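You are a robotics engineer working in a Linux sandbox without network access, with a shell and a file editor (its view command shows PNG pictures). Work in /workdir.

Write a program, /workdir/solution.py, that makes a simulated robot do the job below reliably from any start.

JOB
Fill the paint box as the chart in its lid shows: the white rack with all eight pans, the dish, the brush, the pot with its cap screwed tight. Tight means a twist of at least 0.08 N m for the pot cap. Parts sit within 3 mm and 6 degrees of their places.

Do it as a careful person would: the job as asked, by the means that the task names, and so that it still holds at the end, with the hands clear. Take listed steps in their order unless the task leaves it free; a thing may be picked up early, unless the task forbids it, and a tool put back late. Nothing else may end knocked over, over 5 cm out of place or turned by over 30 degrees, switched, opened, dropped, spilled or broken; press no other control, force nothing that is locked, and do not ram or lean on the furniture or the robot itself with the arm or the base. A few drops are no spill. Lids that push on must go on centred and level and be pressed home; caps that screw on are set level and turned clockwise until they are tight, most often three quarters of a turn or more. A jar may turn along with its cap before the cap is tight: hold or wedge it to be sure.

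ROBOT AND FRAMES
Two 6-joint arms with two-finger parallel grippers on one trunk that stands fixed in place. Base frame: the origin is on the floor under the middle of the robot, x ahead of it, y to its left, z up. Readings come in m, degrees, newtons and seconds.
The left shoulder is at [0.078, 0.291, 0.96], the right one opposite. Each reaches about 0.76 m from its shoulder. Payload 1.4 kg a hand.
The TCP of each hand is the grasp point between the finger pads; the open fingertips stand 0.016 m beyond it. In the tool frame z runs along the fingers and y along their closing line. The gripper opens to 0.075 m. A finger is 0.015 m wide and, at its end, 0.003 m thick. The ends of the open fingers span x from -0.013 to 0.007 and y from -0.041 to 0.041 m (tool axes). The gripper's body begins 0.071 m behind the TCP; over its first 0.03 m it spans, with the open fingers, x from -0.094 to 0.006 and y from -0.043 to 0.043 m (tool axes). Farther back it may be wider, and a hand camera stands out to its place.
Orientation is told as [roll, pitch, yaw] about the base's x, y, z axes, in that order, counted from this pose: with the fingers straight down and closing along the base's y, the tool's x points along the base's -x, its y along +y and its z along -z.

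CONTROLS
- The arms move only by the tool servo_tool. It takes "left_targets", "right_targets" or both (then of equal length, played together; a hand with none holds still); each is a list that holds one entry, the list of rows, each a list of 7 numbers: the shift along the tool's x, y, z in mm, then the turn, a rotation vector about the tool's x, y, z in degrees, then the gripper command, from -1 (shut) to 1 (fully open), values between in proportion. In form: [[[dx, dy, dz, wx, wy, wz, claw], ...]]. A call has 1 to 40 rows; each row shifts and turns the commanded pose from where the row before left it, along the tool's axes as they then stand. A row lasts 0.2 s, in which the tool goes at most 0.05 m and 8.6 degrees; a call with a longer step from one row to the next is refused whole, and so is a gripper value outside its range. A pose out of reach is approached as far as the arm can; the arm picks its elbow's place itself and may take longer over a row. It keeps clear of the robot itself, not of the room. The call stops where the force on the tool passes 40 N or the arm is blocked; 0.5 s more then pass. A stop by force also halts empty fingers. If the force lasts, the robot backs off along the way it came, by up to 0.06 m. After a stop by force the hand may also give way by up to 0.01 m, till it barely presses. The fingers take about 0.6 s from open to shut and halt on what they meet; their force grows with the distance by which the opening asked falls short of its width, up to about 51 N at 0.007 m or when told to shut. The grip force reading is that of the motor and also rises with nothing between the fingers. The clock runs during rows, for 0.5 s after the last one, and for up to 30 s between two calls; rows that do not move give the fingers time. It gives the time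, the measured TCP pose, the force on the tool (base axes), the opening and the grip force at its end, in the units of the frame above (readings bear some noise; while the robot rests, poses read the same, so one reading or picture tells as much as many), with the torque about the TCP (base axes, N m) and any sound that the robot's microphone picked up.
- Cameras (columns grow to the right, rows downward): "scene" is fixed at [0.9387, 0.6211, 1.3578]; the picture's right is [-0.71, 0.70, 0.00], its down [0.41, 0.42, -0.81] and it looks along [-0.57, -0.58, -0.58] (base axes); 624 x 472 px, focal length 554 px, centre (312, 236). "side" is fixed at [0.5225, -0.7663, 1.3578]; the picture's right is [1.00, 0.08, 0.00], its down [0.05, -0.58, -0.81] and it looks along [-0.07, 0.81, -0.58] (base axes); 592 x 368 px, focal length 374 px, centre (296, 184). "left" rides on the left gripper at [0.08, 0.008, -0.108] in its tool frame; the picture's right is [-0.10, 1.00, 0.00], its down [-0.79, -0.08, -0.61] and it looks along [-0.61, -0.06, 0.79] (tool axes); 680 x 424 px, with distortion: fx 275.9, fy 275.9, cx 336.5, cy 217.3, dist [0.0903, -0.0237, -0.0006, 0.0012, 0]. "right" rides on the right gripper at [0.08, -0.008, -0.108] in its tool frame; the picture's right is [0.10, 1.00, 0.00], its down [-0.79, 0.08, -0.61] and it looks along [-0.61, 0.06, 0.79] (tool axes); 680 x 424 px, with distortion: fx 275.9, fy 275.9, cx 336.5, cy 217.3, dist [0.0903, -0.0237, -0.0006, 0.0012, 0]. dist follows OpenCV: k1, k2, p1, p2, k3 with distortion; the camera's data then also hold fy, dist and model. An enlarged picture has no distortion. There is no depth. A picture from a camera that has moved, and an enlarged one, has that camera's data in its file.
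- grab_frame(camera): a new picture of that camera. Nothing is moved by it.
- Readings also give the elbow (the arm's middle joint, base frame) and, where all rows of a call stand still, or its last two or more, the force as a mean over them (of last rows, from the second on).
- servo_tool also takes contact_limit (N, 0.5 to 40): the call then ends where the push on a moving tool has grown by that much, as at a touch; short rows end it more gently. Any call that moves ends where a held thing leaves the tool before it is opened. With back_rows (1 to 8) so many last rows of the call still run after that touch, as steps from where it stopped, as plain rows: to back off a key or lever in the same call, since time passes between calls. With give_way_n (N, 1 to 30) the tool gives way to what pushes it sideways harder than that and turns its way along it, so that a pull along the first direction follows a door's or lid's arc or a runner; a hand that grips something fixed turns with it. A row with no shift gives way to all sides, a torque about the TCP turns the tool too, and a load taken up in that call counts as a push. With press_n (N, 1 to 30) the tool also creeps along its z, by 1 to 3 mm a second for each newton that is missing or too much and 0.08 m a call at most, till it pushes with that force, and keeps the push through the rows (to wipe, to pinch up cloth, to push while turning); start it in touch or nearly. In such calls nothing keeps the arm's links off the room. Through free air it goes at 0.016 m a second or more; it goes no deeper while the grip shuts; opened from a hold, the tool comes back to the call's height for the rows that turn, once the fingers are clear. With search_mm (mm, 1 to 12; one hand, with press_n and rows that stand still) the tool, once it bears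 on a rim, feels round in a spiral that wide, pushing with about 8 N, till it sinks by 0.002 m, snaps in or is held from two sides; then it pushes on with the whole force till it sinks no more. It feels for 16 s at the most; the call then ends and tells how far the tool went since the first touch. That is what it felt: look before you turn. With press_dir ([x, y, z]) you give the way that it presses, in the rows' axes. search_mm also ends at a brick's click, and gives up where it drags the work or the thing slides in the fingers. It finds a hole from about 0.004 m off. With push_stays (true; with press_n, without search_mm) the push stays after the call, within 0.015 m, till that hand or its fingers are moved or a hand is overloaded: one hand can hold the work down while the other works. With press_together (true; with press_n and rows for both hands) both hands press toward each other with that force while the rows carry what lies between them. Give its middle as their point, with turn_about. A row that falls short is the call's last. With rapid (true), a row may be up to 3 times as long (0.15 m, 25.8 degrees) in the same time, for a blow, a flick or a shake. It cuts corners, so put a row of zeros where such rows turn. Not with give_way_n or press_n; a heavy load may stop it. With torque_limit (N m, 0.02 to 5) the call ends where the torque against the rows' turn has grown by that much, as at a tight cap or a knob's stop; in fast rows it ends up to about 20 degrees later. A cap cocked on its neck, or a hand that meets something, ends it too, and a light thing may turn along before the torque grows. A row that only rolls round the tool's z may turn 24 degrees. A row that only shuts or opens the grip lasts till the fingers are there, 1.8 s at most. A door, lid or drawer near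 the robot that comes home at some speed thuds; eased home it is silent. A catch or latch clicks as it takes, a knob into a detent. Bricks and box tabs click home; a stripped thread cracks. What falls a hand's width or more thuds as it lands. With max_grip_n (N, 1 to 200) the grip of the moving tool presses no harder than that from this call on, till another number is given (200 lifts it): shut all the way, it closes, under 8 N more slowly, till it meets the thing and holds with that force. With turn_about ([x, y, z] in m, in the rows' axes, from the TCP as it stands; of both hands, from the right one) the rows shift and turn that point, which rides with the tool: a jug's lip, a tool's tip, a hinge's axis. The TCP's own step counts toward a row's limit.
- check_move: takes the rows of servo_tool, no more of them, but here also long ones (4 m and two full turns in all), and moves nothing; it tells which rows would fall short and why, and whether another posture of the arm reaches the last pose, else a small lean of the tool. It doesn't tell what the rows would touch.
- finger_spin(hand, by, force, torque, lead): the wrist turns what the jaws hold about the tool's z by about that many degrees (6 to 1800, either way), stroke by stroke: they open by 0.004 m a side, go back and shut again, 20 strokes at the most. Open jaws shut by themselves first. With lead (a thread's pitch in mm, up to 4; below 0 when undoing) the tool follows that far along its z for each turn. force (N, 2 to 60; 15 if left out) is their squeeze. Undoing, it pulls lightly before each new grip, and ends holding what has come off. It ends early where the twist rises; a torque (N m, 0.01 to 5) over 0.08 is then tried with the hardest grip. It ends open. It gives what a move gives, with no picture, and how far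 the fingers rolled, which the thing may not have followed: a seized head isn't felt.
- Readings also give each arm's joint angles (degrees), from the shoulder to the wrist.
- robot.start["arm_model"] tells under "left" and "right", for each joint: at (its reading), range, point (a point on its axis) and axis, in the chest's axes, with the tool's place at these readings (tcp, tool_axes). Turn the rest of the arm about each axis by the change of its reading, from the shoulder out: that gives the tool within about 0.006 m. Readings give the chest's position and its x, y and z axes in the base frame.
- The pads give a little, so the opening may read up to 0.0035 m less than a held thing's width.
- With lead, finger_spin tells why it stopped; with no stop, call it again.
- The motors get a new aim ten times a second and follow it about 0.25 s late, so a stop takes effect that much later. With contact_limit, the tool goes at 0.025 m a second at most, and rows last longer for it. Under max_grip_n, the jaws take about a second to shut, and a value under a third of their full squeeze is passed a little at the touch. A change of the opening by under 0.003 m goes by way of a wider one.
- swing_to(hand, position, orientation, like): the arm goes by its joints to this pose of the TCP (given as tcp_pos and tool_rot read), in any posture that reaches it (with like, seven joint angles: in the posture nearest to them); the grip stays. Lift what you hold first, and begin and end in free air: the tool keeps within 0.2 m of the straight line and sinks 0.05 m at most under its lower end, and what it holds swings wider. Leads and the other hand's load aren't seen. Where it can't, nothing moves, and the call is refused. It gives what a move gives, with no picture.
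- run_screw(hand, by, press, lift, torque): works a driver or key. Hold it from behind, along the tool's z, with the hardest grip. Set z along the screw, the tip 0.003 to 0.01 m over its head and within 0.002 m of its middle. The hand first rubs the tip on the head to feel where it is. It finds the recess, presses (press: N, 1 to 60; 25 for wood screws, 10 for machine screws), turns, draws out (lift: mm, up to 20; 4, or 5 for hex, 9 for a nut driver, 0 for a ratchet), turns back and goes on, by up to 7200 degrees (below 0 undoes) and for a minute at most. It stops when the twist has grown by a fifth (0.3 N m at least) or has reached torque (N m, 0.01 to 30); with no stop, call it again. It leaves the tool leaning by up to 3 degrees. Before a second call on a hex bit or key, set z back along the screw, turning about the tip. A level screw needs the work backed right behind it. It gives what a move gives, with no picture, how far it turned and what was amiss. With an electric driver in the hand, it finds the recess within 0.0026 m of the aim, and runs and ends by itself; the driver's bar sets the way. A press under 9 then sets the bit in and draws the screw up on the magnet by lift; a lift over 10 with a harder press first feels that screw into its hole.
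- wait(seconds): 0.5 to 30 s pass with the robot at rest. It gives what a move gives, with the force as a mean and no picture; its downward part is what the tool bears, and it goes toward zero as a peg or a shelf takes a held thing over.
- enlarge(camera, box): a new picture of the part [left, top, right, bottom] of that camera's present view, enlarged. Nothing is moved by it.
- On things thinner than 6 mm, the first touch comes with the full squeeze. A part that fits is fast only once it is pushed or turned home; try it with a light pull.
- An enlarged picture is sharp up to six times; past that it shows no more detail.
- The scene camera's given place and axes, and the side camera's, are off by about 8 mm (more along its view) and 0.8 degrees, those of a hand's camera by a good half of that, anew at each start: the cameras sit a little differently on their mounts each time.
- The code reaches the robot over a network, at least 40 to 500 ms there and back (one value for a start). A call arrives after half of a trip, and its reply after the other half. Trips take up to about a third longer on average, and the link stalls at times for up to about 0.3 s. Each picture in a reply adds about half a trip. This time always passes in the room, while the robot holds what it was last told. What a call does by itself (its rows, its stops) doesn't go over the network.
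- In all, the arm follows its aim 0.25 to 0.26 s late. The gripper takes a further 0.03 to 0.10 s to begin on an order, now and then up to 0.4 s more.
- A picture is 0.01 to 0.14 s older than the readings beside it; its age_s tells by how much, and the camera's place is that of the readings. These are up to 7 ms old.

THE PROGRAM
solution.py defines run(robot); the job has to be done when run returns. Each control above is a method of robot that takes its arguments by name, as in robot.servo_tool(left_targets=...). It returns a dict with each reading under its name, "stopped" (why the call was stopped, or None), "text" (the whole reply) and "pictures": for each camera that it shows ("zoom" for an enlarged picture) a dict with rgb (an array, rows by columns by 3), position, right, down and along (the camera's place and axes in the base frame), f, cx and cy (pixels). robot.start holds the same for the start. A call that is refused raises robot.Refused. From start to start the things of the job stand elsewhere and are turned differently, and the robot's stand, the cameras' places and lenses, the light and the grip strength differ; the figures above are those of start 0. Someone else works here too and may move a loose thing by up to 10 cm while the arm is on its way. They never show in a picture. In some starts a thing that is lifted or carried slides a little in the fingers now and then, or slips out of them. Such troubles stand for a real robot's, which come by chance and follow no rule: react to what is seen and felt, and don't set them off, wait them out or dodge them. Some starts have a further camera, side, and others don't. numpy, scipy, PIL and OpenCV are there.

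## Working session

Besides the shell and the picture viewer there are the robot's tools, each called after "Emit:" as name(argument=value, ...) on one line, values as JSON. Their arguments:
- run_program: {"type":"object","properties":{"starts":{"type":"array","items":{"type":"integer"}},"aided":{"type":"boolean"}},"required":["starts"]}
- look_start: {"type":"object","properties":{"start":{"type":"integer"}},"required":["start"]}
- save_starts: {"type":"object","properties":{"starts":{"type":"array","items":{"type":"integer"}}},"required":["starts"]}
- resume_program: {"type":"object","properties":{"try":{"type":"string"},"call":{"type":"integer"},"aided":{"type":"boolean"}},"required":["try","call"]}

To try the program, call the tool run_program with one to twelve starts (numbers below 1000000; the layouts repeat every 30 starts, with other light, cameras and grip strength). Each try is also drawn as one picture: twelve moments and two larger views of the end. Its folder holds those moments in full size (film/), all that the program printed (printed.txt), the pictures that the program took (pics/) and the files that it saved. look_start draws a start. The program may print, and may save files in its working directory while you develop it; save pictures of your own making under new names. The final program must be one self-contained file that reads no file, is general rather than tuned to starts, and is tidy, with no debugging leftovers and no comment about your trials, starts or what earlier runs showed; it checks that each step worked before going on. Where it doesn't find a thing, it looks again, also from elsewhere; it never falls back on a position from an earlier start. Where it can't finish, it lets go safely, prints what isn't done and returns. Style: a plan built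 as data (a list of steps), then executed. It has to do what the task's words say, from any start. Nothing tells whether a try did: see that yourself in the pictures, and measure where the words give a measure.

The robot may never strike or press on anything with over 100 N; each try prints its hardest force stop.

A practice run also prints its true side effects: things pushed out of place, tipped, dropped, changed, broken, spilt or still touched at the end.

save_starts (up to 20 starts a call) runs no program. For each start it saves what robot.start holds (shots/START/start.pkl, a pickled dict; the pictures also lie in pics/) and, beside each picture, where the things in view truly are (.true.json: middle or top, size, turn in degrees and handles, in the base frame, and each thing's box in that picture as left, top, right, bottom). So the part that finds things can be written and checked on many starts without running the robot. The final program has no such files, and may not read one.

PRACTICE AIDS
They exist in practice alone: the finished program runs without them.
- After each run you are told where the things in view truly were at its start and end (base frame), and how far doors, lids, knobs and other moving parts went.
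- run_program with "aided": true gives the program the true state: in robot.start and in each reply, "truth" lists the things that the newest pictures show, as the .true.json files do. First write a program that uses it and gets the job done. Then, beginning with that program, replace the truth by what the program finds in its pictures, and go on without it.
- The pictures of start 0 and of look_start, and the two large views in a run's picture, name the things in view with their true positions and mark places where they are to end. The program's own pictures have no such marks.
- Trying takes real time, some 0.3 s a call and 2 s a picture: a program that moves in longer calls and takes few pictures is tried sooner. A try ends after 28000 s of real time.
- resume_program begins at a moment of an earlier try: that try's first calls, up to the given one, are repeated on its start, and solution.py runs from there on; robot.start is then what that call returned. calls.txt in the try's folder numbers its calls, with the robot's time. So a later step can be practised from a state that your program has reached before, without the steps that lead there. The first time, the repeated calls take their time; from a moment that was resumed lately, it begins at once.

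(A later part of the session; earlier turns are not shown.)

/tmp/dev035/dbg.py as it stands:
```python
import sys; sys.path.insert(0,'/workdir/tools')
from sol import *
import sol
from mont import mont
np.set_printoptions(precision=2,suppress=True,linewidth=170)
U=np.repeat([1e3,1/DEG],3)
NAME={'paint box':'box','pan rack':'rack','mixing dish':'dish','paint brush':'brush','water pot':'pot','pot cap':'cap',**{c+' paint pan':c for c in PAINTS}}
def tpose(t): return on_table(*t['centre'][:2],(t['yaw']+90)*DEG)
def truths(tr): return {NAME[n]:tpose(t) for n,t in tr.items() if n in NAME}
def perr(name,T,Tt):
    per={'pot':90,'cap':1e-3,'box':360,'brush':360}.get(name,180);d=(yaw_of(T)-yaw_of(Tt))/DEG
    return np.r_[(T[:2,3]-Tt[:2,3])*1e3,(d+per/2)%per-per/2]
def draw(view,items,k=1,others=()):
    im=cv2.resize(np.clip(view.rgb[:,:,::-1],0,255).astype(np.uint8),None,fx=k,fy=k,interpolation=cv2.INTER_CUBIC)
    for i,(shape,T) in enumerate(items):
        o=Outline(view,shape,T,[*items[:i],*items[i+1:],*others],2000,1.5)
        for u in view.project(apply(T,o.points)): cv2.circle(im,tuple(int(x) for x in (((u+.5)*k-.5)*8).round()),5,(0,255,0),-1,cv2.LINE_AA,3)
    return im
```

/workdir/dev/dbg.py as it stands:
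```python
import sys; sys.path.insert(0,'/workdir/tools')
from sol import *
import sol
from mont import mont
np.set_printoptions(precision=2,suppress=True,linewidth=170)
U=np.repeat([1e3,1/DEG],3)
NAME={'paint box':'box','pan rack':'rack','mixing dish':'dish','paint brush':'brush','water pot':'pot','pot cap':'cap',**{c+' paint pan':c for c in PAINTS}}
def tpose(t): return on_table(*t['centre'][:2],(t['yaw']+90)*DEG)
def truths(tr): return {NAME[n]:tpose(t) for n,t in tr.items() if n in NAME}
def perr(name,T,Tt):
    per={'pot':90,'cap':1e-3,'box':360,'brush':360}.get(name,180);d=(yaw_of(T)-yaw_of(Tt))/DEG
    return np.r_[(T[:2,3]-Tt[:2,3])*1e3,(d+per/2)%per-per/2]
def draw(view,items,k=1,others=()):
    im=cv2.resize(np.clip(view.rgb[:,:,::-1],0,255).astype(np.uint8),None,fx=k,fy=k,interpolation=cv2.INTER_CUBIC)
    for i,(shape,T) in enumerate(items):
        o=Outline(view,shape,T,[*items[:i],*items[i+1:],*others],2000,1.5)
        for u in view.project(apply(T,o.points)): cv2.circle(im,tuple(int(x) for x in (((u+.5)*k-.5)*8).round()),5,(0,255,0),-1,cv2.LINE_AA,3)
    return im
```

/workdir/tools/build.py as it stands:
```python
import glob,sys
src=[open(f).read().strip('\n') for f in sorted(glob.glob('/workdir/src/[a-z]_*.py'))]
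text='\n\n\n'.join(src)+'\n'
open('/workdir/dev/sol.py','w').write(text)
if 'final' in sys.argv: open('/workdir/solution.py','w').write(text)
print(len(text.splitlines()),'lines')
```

```bash
cd /workdir; cat src/a_frames.py; cat tools/q7.py; cat tools/q8.py; cat tools/p3.py; cat tools/p2.py | head -60; cat dev/rp.py 2>/dev/null | head -80; ls dev
```

```text
"""Fills the paint box as the chart in its lid shows.

The parts are found by colour and measured by fitting their edges to the pictures. One Kalman
filter holds the places of the parts together with the errors of the arms and the cameras. The job
is a list of steps (see make_plan); each is carried out, looked at, and repeated if it did not hold.
Lengths are in metres, except in the tables of shapes and grips, which are in millimetres.
"""
import contextlib
import functools
import heapq
import itertools
from collections import Counter, namedtuple

import cv2
import numpy as np
from scipy.optimize import linear_sum_assignment
from scipy.spatial import ConvexHull
from scipy.spatial.transform import Rotation

MM = 1e-3
DEG = np.pi / 180
UNITS = np.repeat([MM, DEG], 3)
TABLE = 0.76
SIDE = {"left": 1, "right": -1}
UP = np.array([0.0, 0.0, 1.0])


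class Trouble(Exception):
    """A step could not be carried out as planned."""


# ---------------------------------------------------------------- poses and the arms' kinematics

DOWN = np.diag([-1.0, 1.0, -1.0])
LIMITS = np.array([[-148, 173], [-88, 118], [2, 175], [-88, 88], [2, 178], [-118, 118]]) * DEG
UPPER_ARM, FOREARM, FOREARM_BEND = 0.264, np.hypot(0.245, 0.06), np.arctan2(0.245, 0.06)
WRIST_TO_TCP = np.array([0.1663, 0.0, -0.044])
HAND_MIDDLE, HAND_WEIGHT = np.array([-0.04, 0, -0.125]), 12.0
WRIST_GIVE, PLAY = np.array([0, 0, 0, 0.65, 0.6, 0]) * DEG, 0.13 * DEG


def turn(vector):
    return cv2.Rodrigues(np.asarray(vector, float))[0]


def turn_vector(R):
    return Rotation.from_matrix(R).as_rotvec()


def Rx(a):
    return np.array([[1, 0, 0], [0, np.cos(a), -np.sin(a)], [0, np.sin(a), np.cos(a)]])


def Ry(a):
    return np.array([[np.cos(a), 0, np.sin(a)], [0, 1, 0], [-np.sin(a), 0, np.cos(a)]])


def Rz(a):
    return np.array([[np.cos(a), -np.sin(a), 0], [np.sin(a), np.cos(a), 0], [0, 0, 1]])


def pose(R=np.eye(3), p=(0, 0, 0)):
    T = np.eye(4)
    T[:3, :3], T[:3, 3] = R, p
    return T


def shift(x=0.0, y=0.0, z=0.0):
    return pose(p=(x, y, z))


def on_table(x, y, yaw):
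    return pose(Rz(yaw), (x, y, TABLE))


def yaw_of(T):
    return np.arctan2(T[1, 0], T[0, 0])


def levelled(R):
    """Axes turned by as little as makes one of them upright."""
    upward = max(np.vstack([R.T, -R.T]), key=lambda axis: axis[2])
    return Rotation.align_vectors([UP], [upward])[0].as_matrix() @ R


def inverse(T):
    return pose(T[:3, :3].T, -T[:3, :3].T @ T[:3, 3])


def apply(T, points):
    return points @ T[:3, :3].T + T[:3, 3]


def nudge(T, twist):
    """T shifted, and turned about its own origin, along the outer axes."""
    return pose(turn(twist[3:]) @ T[:3, :3], T[:3, 3] + twist[:3])


def offset(T, origin):
    """The twist that nudges origin to T."""
    return np.r_[T[:3, 3] - origin[:3, 3], turn_vector(T[:3, :3] @ origin[:3, :3].T)]


def lever(arm):
    """Carries a twist over to a point that lies `arm` from its pivot."""
    A = np.eye(6)
    A[:3, 3:] = np.cross(arm, np.eye(3))
    return A


def spread(xy, z, tilt, yaw):
    """The covariance of a twist from its deviations in mm and degrees."""
    return np.diag([xy * MM, xy * MM, z * MM, tilt * DEG, tilt * DEG, yaw * DEG]) ** 2


def deviations(twist, doubt):
    return np.sqrt(twist @ np.linalg.solve(doubt, twist))


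def tool_axes(heading, lean):
    """Fingers down, leaning towards the heading, and closing across it."""
    return Rz(heading) @ Ry(-lean) @ DOWN


def shoulder(hand):
    return np.array([0.06, 0.3 * SIDE[hand], 0.96])


def links(hand, q):
    """The frames of the six joints and of the TCP."""
    s = SIDE[hand]
    steps = (pose(Rz(-s * q[0]), shoulder(hand)), pose(Ry(q[1]), (0.02, 0, 0)),
             pose(Ry(q[2] - np.pi / 2), (0, 0, UPPER_ARM)), pose(Ry(q[3]), (0.245, 0, 0.06)),
             pose(Rz(s * (q[4] - np.pi / 2)), (0.074, 0, 0)), pose(Rx(-s * q[5])),
             pose(Ry(np.pi / 2), WRIST_TO_TCP))
    return np.array(list(itertools.accumulate(steps, np.matmul)))


def forward(hand, q):
    return links(hand, q)[-1]


def jacobian(hand, q, point):
    """The twist at a point of the hand for a turn of each joint."""
    F, s = links(hand, q), SIDE[hand]
    axes = np.array([-s * F[0, :3, 2], F[1, :3, 1], F[2, :3, 1], F[3, :3, 1], s * F[4, :3, 2], -s * F[5, :3, 0]])
    return np.vstack([np.cross(axes, point - F[:6, :3, 3]).T, axes.T])


def burden(hand, q):
    """The torque of the hand's weight on each joint."""
    return jacobian(hand, q, apply(forward(hand, q), HAND_MIDDLE))[2] * -HAND_WEIGHT


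def joints(hand, T):
    """The joint angles for a pose of the TCP, or None if it is too far."""
    s = SIDE[hand]
    R = T[:3, :3] @ Ry(-np.pi / 2)
    wrist = T[:3, 3] - R @ WRIST_TO_TCP - shoulder(hand)
    heading = np.arctan2(wrist[1], wrist[0])
    R = Rz(-heading) @ R
    yaw, pitch = np.arcsin(np.clip(R[1, 0], -1, 1)), np.arctan2(-R[2, 0], R[0, 0])
    R = Rz(-yaw) @ Ry(-pitch) @ R
    out, up = np.hypot(*wrist[:2]) - 0.02 - 0.074 * np.cos(pitch), wrist[2] + 0.074 * np.sin(pitch)
    cosine = (out ** 2 + up ** 2 - UPPER_ARM ** 2 - FOREARM ** 2) / (2 * UPPER_ARM * FOREARM)
    if abs(cosine) > 1:
        return None
    bend = np.arccos(cosine)
    lift = np.arctan2(out, up) - np.arctan2(FOREARM * np.sin(bend), UPPER_ARM + FOREARM * cosine)
    elbow = bend - FOREARM_BEND + np.pi / 2
    return np.array([-s * heading, lift, elbow, pitch - lift - elbow + np.pi / 2,
                     np.pi / 2 + s * yaw, -s * np.arctan2(R[2, 1], R[1, 1])])


def room(q):
    """What a posture keeps from the joints' stops, in degrees, and from the stretched arm, in 2 mm."""
    if q is None:
        return -1.0
    slack = (UPPER_ARM + FOREARM) * (1 - np.cos((q[2] + FOREARM_BEND - np.pi / 2) / 2))
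    return min((q - LIMITS[:, 0]).min() / DEG, (LIMITS[:, 1] - q).min() / DEG, slack / (2 * MM) - 1)
import sys,pickle,time; sys.path.insert(0,'/workdir/dev'); sys.path.insert(0,'/workdir/tools')
from dbg import *
class V(View):
    def __init__(s,e):
        s.rgb=cv2.imdecode(e[1],1).astype(np.float32)/.8;s.T,s.f,s.centre,s.size=e[2:6];s.mask=np.unpackbits(e[6])[:s.size.prod()].reshape(s.size[::-1]).astype(np.float32)
    def beside(s,items): return s.mask
class P:
    def __init__(s,name,T): s.shape,s.pose=SHAPES[name],T
    corners=Part.corners
def build(run,upto=None,TM=None):
    L,tr,poses=pickle.load(open(f'/tmp/all_{run}.pkl','rb'));t=(TM or TableMap)();n=0;maps=[]
    for e in L:
        if e[0]=='note':
            t.note(V(e),[]);n+=1;maps.append((t.heights.copy(),t.covered.copy() if t.covered.ndim==2 else t.covered[0].copy()))
            if n==upto: break
        else: t.bears(P(*e[1:]))
    return t,tr,maps
def show(h,cov,tr):
    im=cv2.applyColorMap(np.clip(h*1e3*5,0,255).astype(np.uint8),cv2.COLORMAP_INFERNO);im[(h<=0)&(cov>TableMap.SUSPECT)]=(90,60,0)
    for k,t in tr.items():
        if k not in NAME and 'size' in t:
            c=apply(on_table(*t['centre'][:2],t['yaw']*DEG),np.array([[1,1,0],[1,-1,0],[-1,-1,0],[-1,1,0]])*t['size']/2)
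            cv2.polylines(im,[np.c_[TableMap.cells(c)][:,::-1].astype(np.int32)],True,(0,255,0))
    return im[::-1,::-1][:270,60:]
if __name__=='__main__':
    ims=[]
    for run in sys.argv[1:]:
        t0=time.time();t,tr,maps=build(run);print(run,len(maps),time.time()-t0)
        ims+=[show(*maps[k],tr) for k in ([-1] if len(maps)<30 else [7,len(maps)//2,-1])]
    ims+=[ims[0]*0]*(-len(ims)%3)
    cv2.imwrite('/tmp/a.png',np.vstack([np.hstack(ims[k:k+3]) for k in range(0,len(ims),3)]))
import sys; sys.path.insert(0,'/workdir/dev'); sys.path.insert(0,'/workdir/tools')
from p3 import *
from rp import thaw
GL=Shape([([(x,y,z) for y in (-69,69) for x,z in ((-25,0),(-25,41),(-17,41),(25,15),(25,0))],'hand')],5)
CASE=Shape([([(32*np.cos(a)*c*k,np.sign(np.sin(a))*47+32*np.sin(a)*c*k,20+20*s) for a in np.arange(.1,6.3,.4) for c,s in ((1,0),(.8,.7),(.8,-.7),(.4,1),(.4,-1)) for k in (1,)],'hand')],5)
def clutter(dx,dy): return [(GL,on_table(.678+dx,.07+dy,4*DEG)),(CASE,on_table(.73+dx,.25+dy,10*DEG))]
def dist(b,items): return [s.distance(apply(inverse(T),b[:,:3])).min()*1e3 for s,T in items]
if __name__=='__main__':
  job,plan=thaw('037_start28/job.pkl');w=job.world;C=clutter(.007,.007);arm=w.arms['left'];part=job.parts['black'];P=part.pose;out=[]
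  shape=part.shape
  for hd in range(-60,46,15):
    heading=hd*DEG-yaw_of(P)
    line=shape.points[np.abs(shape.points@Rz(heading)[:,1])<1.5*MM];edge=line[(line@Rz(heading)@[.35,0,1]).argmax()]
    for lean in (44,50,56,62,68):
      for roll in (-105,-90,-75,-60,-45,-30,0,30,45,60,75,90,105):
        s=np.sign(roll);hold=pose(tool_axes(heading,lean*DEG)@Rz(roll*DEG),edge)@shift(.002 if abs(roll)>=90 else -.0064,s*.004,-.009)
        T=P@hold;q=arm.posture(T)
        if room(q)<1 or room(arm.posture(shift(z=.035)@T))<.5: continue
        b=arm.body(q,.001)
        if clearance(b,[])<.35: continue
        d0=dist(b,C)
        for pull in (-30,0,30):
            way=-Rz((hd+pull)*DEG)[:,0]
            out.append((min(min(dist(b+np.r_[way*l,0],C)) for l in (0,.015,.03)),hd,lean,roll,pull,room(q),d0,[min(dist(b+np.r_[way*l,0],C)) for l in (.03,.045,.06)],min(dist(part.outline(shift(*way*.03)@P),C))))
  for o in sorted(out,key=lambda o:-o[0])[:25]: print(np.round(o[:6],1),np.round(o[6]),np.round(o[7]),round(o[8]))
  for l in (0,.01,.02,.03,.04,.05,.06):
    for hd in (-35,-20,-5):
        T=shift(*-Rz(hd*DEG)[:,0]*l)@P
        with w.ignoring([p for p in job.parts.values() if p.name!='box']):
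            print(l,hd,[(i,round(s.cost,1),np.round(dist(s.body,C))) for (a,i),s in cheapest(stances(w,part,T,part.handling.turns,1),3).items()])
import sys,pickle,time; sys.path.insert(0,'/workdir/dev')
from p2 import *
def lean(m): return np.arccos(-m.hold[2,2])/DEG*np.sign(LEANS[m.grasp%len(LEANS)]+1e-6)
def fake_table(job):
    w=job.world;bx=job.parts['box'].pose[0,3]
    for p in job.parts.values():
        if p.found: w.table.bears(p)
    w.table.covered[:]=(TABLE_CELLS[...,0]>bx+.04)&(np.abs(TABLE_CELLS[...,1]-job.parts['box'].pose[1,3])>.21)
def simulate(job,only=None):
    w=job.world;w.table.grazed_by=lambda p:False;line='';fake_table(job);job.plan=make_plan(PAINTS);worst=0
    while step:=job.next_step():
        part,home=job.parts[step.part],job.parts[step.home]
        if part.found and (only is None or step.part in only):
            try:
                for k in range(6):
                    m=choose_move(w,part,step,job.grudges)
                    line+=' %s:%s%.0f/%.0f%s(%.0f)'%(m.part.name[:3],m.arm.hand[0],m.grip.width,lean(m),'s%.0f'%(m.place.sweep/DEG) if m.place.sweep else '',m.cost)
                    if m.spot is None: break
                    line+='@%.2f,%.2f'%tuple(m.spot[:2,3])+(str((offset(m.spot,m.part.pose)/UNITS)[[0,1,5]].round()) if m.part.name=='box' else '');m.part.reset(m.spot,spread(1,1,1,1))
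            except Trouble as t:
                line+=' **%s**'%t;job.failures[step.part]+=2;continue
        part.reset(step.seat,spread(1,1,1,1),home);part.found=part.ever_found=True;part.seat=step.seat
    return line
if __name__=='__main__':
  for n in map(int,sys.argv[1:]) if len(sys.argv)>1 else range(20):
    job,tr=setup(n);t0=time.time();print(n,simulate(job),'%.0fs'%(time.time()-t0),flush=True)
import sys,pickle,time; sys.path.insert(0,'/workdir/dev')
from dbg import *
from summ2 import truth
class Fake:
    def __init__(s,n): s.start=pickle.load(open(f'/workdir/shots/{n}/start.pkl','rb'))
def setup(n):
    job=Job(Fake(n));tr=truth(n)
    for name,T in truths(tr).items():
        if name in('box','rack') and abs(yaw_of(T))>np.pi/2: T=T@pose(Rz(np.pi))
        job.parts[name].reset(T,spread(1,1,1,1));job.parts[name].found=job.parts[name].ever_found=True
    return job,tr
if __name__=='__main__':
  for n in range(20):
    job,tr=setup(n);B=job.parts['box'].pose;line=[]
    T=B@shift(*np.array([*POCKETS['pot'][:2],7.8+20])*MM)
    for arm in job.arms.values():
        best=[]
        for lean in (0,8,16,24,30,36,42):
            ok=[]
            for h in range(-180,180,5):
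                R=tool_axes(h*DEG,lean*DEG);X=T@pose(R,(*-(R@PAD)[:2],4*MM-(TIP_CORNERS@R[2]).min()));q=arm.posture(X)
                ok.append(room(q)>3 and clearance(arm.body(q,.047),job.parts['box'].items())>0)
            run=max((len(list(g)) for k,g in itertools.groupby(ok+ok) if k),default=0);best.append(min(run,72)*5)
        line.append(best)
    print(n,(T[:2,3]*1e3).round(),line)
"""replay a run up to a call, pickle the job"""
import sys,os; sys.path.insert(0,'/workdir/dev')
from dbg import *
from rec import *
class Halt(BaseException): pass
class Dummy:
    Refused=Replay.Refused
def replay(run,call):
    R=Replay(run);box={}
    o=sol.choose_move
    def cm(*a):
        if R.i>=call: raise Halt()
        return o(*a)
    sol.choose_move=cm
    job=Job(R);sol.ATTEMPTS=3
    try:
        job.carry_out()
    except Halt: pass
    sol.choose_move=o
    freeze(job,job.plan,R.start,R.truth,f'/workdir/runs/{run}/job{R.i}.pkl')
def freeze(job,plan,start,truth,f):
    d=Dummy();d.start=start;d.truth=truth;keep=job.world.robot;job.world.robot=d
    for a in job.arms.values(): a.robot=d
    pickle.dump((job,plan),open(f,'wb'))
    job.world.robot=keep
    for a in job.arms.values(): a.robot=keep
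def thaw(f):
    import __main__;__main__.Dummy=Dummy
    job,plan=pickle.load(open('/workdir/runs/'+f,'rb'))
    for p in job.parts.values(): p.grasps=[(RAKE if g==RAKE else g,h) for g,h in p.grasps]
    return job,plan
if __name__=='__main__': replay(sys.argv[1],int(sys.argv[2]))
G.json
__pycache__
dbg.py
final036.py
geo.py
glides.pkl
h.py
kin.py
rec.py
rp.py
sights.pkl
sol.py
sol019.py
sol028.py
sol030.py
sol031.py
sol032.py
sol035.py
tr.py
vis.py
```

```bash
cd /workdir; cat src/c_vision.py | sed -n 1,140p; cat tools/wrap_survey.py; cat tools/wrapper.py
```

```text
# ---------------------------------------------------------------- finding and measuring shapes in a picture

SHEEN = np.array([18, 16, 14])
CELL = 0.002
TABLE_CELLS = np.stack(np.meshgrid(np.arange(0.22, 0.86, CELL), np.arange(-0.66, 0.62, CELL), [TABLE], indexing="ij"), -1)[:, :, 0]
# A fit: the pose, how well edges and colours agree with it, the share in view, and what it tells the filter.
Fit = namedtuple("Fit", "pose quality colours shown information pull floor")
NO_FIT = Fit(None, 0.0, 0.0, 0.0, None, None, None)


def mismatch(rgb, colour):
    """The squared distance of colours from a material's, which shade may darken and sheen may lighten."""
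    colour = np.asarray(colour, np.float32)
    cov = 0.17 ** 2 * np.outer(colour, colour) + np.outer(SHEEN, SHEEN) + 55 * np.eye(3)
    return (((rgb - colour) @ np.linalg.cholesky(np.linalg.inv(cov)).astype(np.float32)) ** 2).sum(-1)


def likeness(rgb, colour):
    """The chance that colours are a material's, rather than the table's or something else's."""
    own, table = (np.exp(-0.5 * mismatch(rgb, c)) for c in (colour, COLOURS["table"]))
    return own / (own + table + 0.003)


def wooden(rgb):
    red, green, blue = np.moveaxis(rgb + 1.0, -1, 0)
    return (np.abs((green - 0.6 * blue) / red - 0.42) < 0.13) & (blue / red < 0.48) & (red > 0.3 * COLOURS["table"][0])


def closed(image, size):
    return cv2.morphologyEx(image, cv2.MORPH_CLOSE, np.ones((size, size)))


def camera_pose(picture):
    U, _, V = np.linalg.svd(np.c_[picture["right"], picture["down"], picture["along"]])
    return pose(U @ V, picture["position"])


class View:
    """A picture without distortion, brought to the brightness of COLOURS by the table in it, unless that lies in deep shade."""

    def __init__(self, picture, name, camera, exposures):
        rgb, self.f, self.name, self.camera, self.T = picture["rgb"], float(picture["f"]), name, camera, camera.pose
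        self.centre, self.size = np.array([picture["cx"], picture["cy"]]) - 0.5, np.array(rgb.shape[1::-1])
        if "dist" in picture:
            rgb = self.straighten(rgb, picture.get("fy", self.f), np.array(picture["dist"], float))
        red, green, blue = rgb[::4, ::4].reshape(-1, 3).T + 1.0
        table = (np.abs(green / red - 0.54) < 0.1) & (blue / red < 0.28)
        if not exposures or table.mean() > 0.15:
            exposures.append(np.median(red[table]) / COLOURS["table"][0] if table.any() else 1.0)
        exposure = max(exposures[-1], 0.7 * np.percentile(exposures, 80))
        self.rgb, self.blurred = rgb.astype(np.float32) / np.float32(exposure), {}

    def straighten(self, rgb, fy, distortion):
        lens = np.array([[self.f, 0, self.centre[0]], [0, fy, self.centre[1]], [0, 0, 1]])
        border = np.array([[[0, 0]], [[0, self.centre[1]]], [[self.centre[0], 0]]], float)
        rays = cv2.undistortPoints(border, lens, distortion)
        self.f = (np.linalg.norm(border - self.centre, axis=2) / np.linalg.norm(rays, axis=2)).max()
        ideal = np.array([[self.f, 0, self.centre[0]], [0, self.f, self.centre[1]], [0, 0, 1]])
        maps = cv2.initUndistortRectifyMap(lens, distortion, None, ideal, rgb.shape[1::-1], cv2.CV_32FC1)
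        return cv2.remap(rgb, *maps, cv2.INTER_CUBIC, borderMode=cv2.BORDER_REPLICATE)

    @property
    def eye(self):
        return self.T[:3, 3]

    def project(self, points):
        local = (points - self.eye) @ self.T[:3, :3]
        return self.f * local[..., :2] / np.maximum(local[..., 2:], 1e-3) + self.centre

    def rays(self, pixels):
        rays = np.c_[(pixels - self.centre) / self.f, np.ones(len(pixels))] @ self.T[:3, :3].T
        return rays / np.linalg.norm(rays, axis=1)[:, None]

    def inside(self, pixels):
        return ((pixels > 3) & (pixels < self.size - 4)).all(-1)

    def sample(self, pixels, blur=0.7):
        """The colours at a two-dimensional array of pixels."""
        blur = round(blur, 1)
        if blur not in self.blurred:
            self.blurred[blur] = cv2.GaussianBlur(self.rgb, (0, 0), blur)
        pixels = np.clip(pixels, -9, 4000).astype(np.float32)
        return cv2.remap(self.blurred[blur], pixels[..., 0], pixels[..., 1], cv2.INTER_LINEAR, borderMode=cv2.BORDER_REPLICATE)

    def looks_down_on(self, point):
        return self.eye[2] - point[2] > 0.36 * np.linalg.norm(self.eye - point)

    def shaded(self, colours, pixels):
        """The colours expected at some pixels, each as dark or light as the picture has those of its kind."""
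        shades = (self.sample(pixels[None])[0] * colours).sum(1) / (colours ** 2).sum(1)
        kinds = np.unique(colours.round(), axis=0, return_inverse=True)[1].ravel()
        for kind in range(kinds.max() + 1):
            shades[kinds == kind] = np.median(np.r_[shades[kinds == kind], 1, 1])
        return colours * np.clip(shades, 0.4, 1.25)[:, None]

    def beside(self, items):
        """A mask of the pixels that the items leave free."""
        mask = np.ones(self.size[::-1], np.float32)
        for shape, T in items:
            points = apply(T, shape.points)
            points = points[(points - self.eye) @ self.T[:3, 2] > 0.01]
            if len(points):
                cv2.fillConvexPoly(mask, cv2.convexHull(self.project(points).round().astype(np.int32)), 0)
        return mask

    def from_above(self, image, height=0.0):
        """An image laid out on the table's cells."""
        pixels = np.clip(self.project(TABLE_CELLS + height * UP), -9, 4000).astype(np.float32)
        return cv2.remap(image, pixels[..., 0], pixels[..., 1], cv2.INTER_LINEAR)

    def trace(self, items, pixels):
        """What each pixel should show: depth, which item, the surface's normal and its colour."""
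        rays, count = self.rays(pixels), len(pixels)
        depth, item = np.full(count, 8.0), np.full(count, -1)
        normal, colour = np.tile(UP, (count, 1)), np.tile(np.array(COLOURS["table"], float), (count, 1))
        for k, (shape, T) in enumerate(items):
            middle = apply(T, shape.middle) - self.eye
            near = np.flatnonzero(middle @ middle - (rays @ middle) ** 2 < shape.radius ** 2)
            if len(near):
                far, face = shape.cast(apply(inverse(T), self.eye), rays[near] @ T[:3, :3])
                hit = far < depth[near]
                near, face = near[hit], face[hit]
                depth[near], item[near] = far[hit], k
                normal[near], colour[near] = shape.planes[face, :3] @ T[:3, :3].T, shape.colours[face]
        light = np.clip(normal[:, 2:], 0, 1)
        return depth, item, normal, colour * (light + (1 - light) * np.array([0.66, 0.57, 0.52]))


class Outline:
    """The edges of a shape that a view should show, with the step in colour expected across each."""

    def __init__(self, view, shape, T, others, most, gap):
        self.view, items = view, [(shape, T), *others]
        points = apply(T, shape.points)
        pixels, distance = view.project(points), np.linalg.norm(points - view.eye, axis=1)
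        along = view.project(points + shape.tangents @ T[:3, :3].T * 1e-4) - pixels
        length = np.linalg.norm(along, axis=1)
        chosen = np.flatnonzero(view.inside(pixels) & (length * distance / view.f > 0.25e-4))
        chosen = np.random.default_rng(0).permutation(chosen)[:most]
        pixels, distance = pixels[chosen], distance[chosen]
import sys; sys.path.insert(0,'/workdir/dev')
from tr import *
import rp
def body(robot,G):
    L=[];o,b=TableMap.note,TableMap.bears
    def pack(view,items): return ('note',cv2.imencode('.png',np.clip(view.rgb*.8,0,255).astype(np.uint8))[1],view.T.copy(),view.f,view.centre,view.size,np.packbits(view.beside(items).astype(bool)),view.name)
    def note(s,view,items): L.append(pack(view,items));o(s,view,items)
    def bears(s,part): L.append(('bears',part.name,part.pose));b(s,part)
    TableMap.note,TableMap.bears=note,bears
    job=Job(robot);job.get_bearings();job.plan=make_plan(job.world.chart());w=job.world
    rp.freeze(job,job.plan,{k:v for k,v in robot.start.items()},robot.truth,'job.pkl')
    job.withdraw();v=w.view('scene');w.observe(v,job.parts['box']);w.observe(v,job.parts['rack']);v.T=v.camera.pose
    L.append(('scene',*pack(v,w.items()+w.hands())[1:]))
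    pickle.dump((L,robot.truth,{n:p.pose for n,p in job.parts.items()}),open('all.pkl','wb'))
import pickle
def run(robot): main(robot,body)
import sys; sys.path.insert(0,'/workdir/dev')
from tr import *
def body(robot,G):
    sol.ATTEMPTS=3;G.limit=1800
    sol.run(robot)
def run(robot): main(robot,body)
```

```bash
cd /workdir; python tools/build.py >/dev/null; for s in 58 88 118 55; do cp runs/039_start$s/all.pkl /tmp/all_039_start$s.pkl; done
sed -i "s/        else: t.bears(P(\*e\[1:\]))/        elif e[0]=='bears': t.bears(P(*e[1:]))/" tools/q7.py; python tools/q7.py 039_start58 039_start88 039_start118 039_start55 037_start24 037_start25; cat /tmp/q6.log
```

```text
039_start58 12 0.7140305042266846
039_start88 12 0.7177839279174805
039_start118 12 0.6197299957275391
039_start55 25 1.3274810314178467
037_start24 6 0.2949697971343994
037_start25 25 1.2509064674377441
035_start312 44
Trouble: the black or the rack is not where it should be.
035_start313 42
Trouble: no way to bring the pink to its place.
Trouble: no way to bring the pink to its place.
035_start211 49
```

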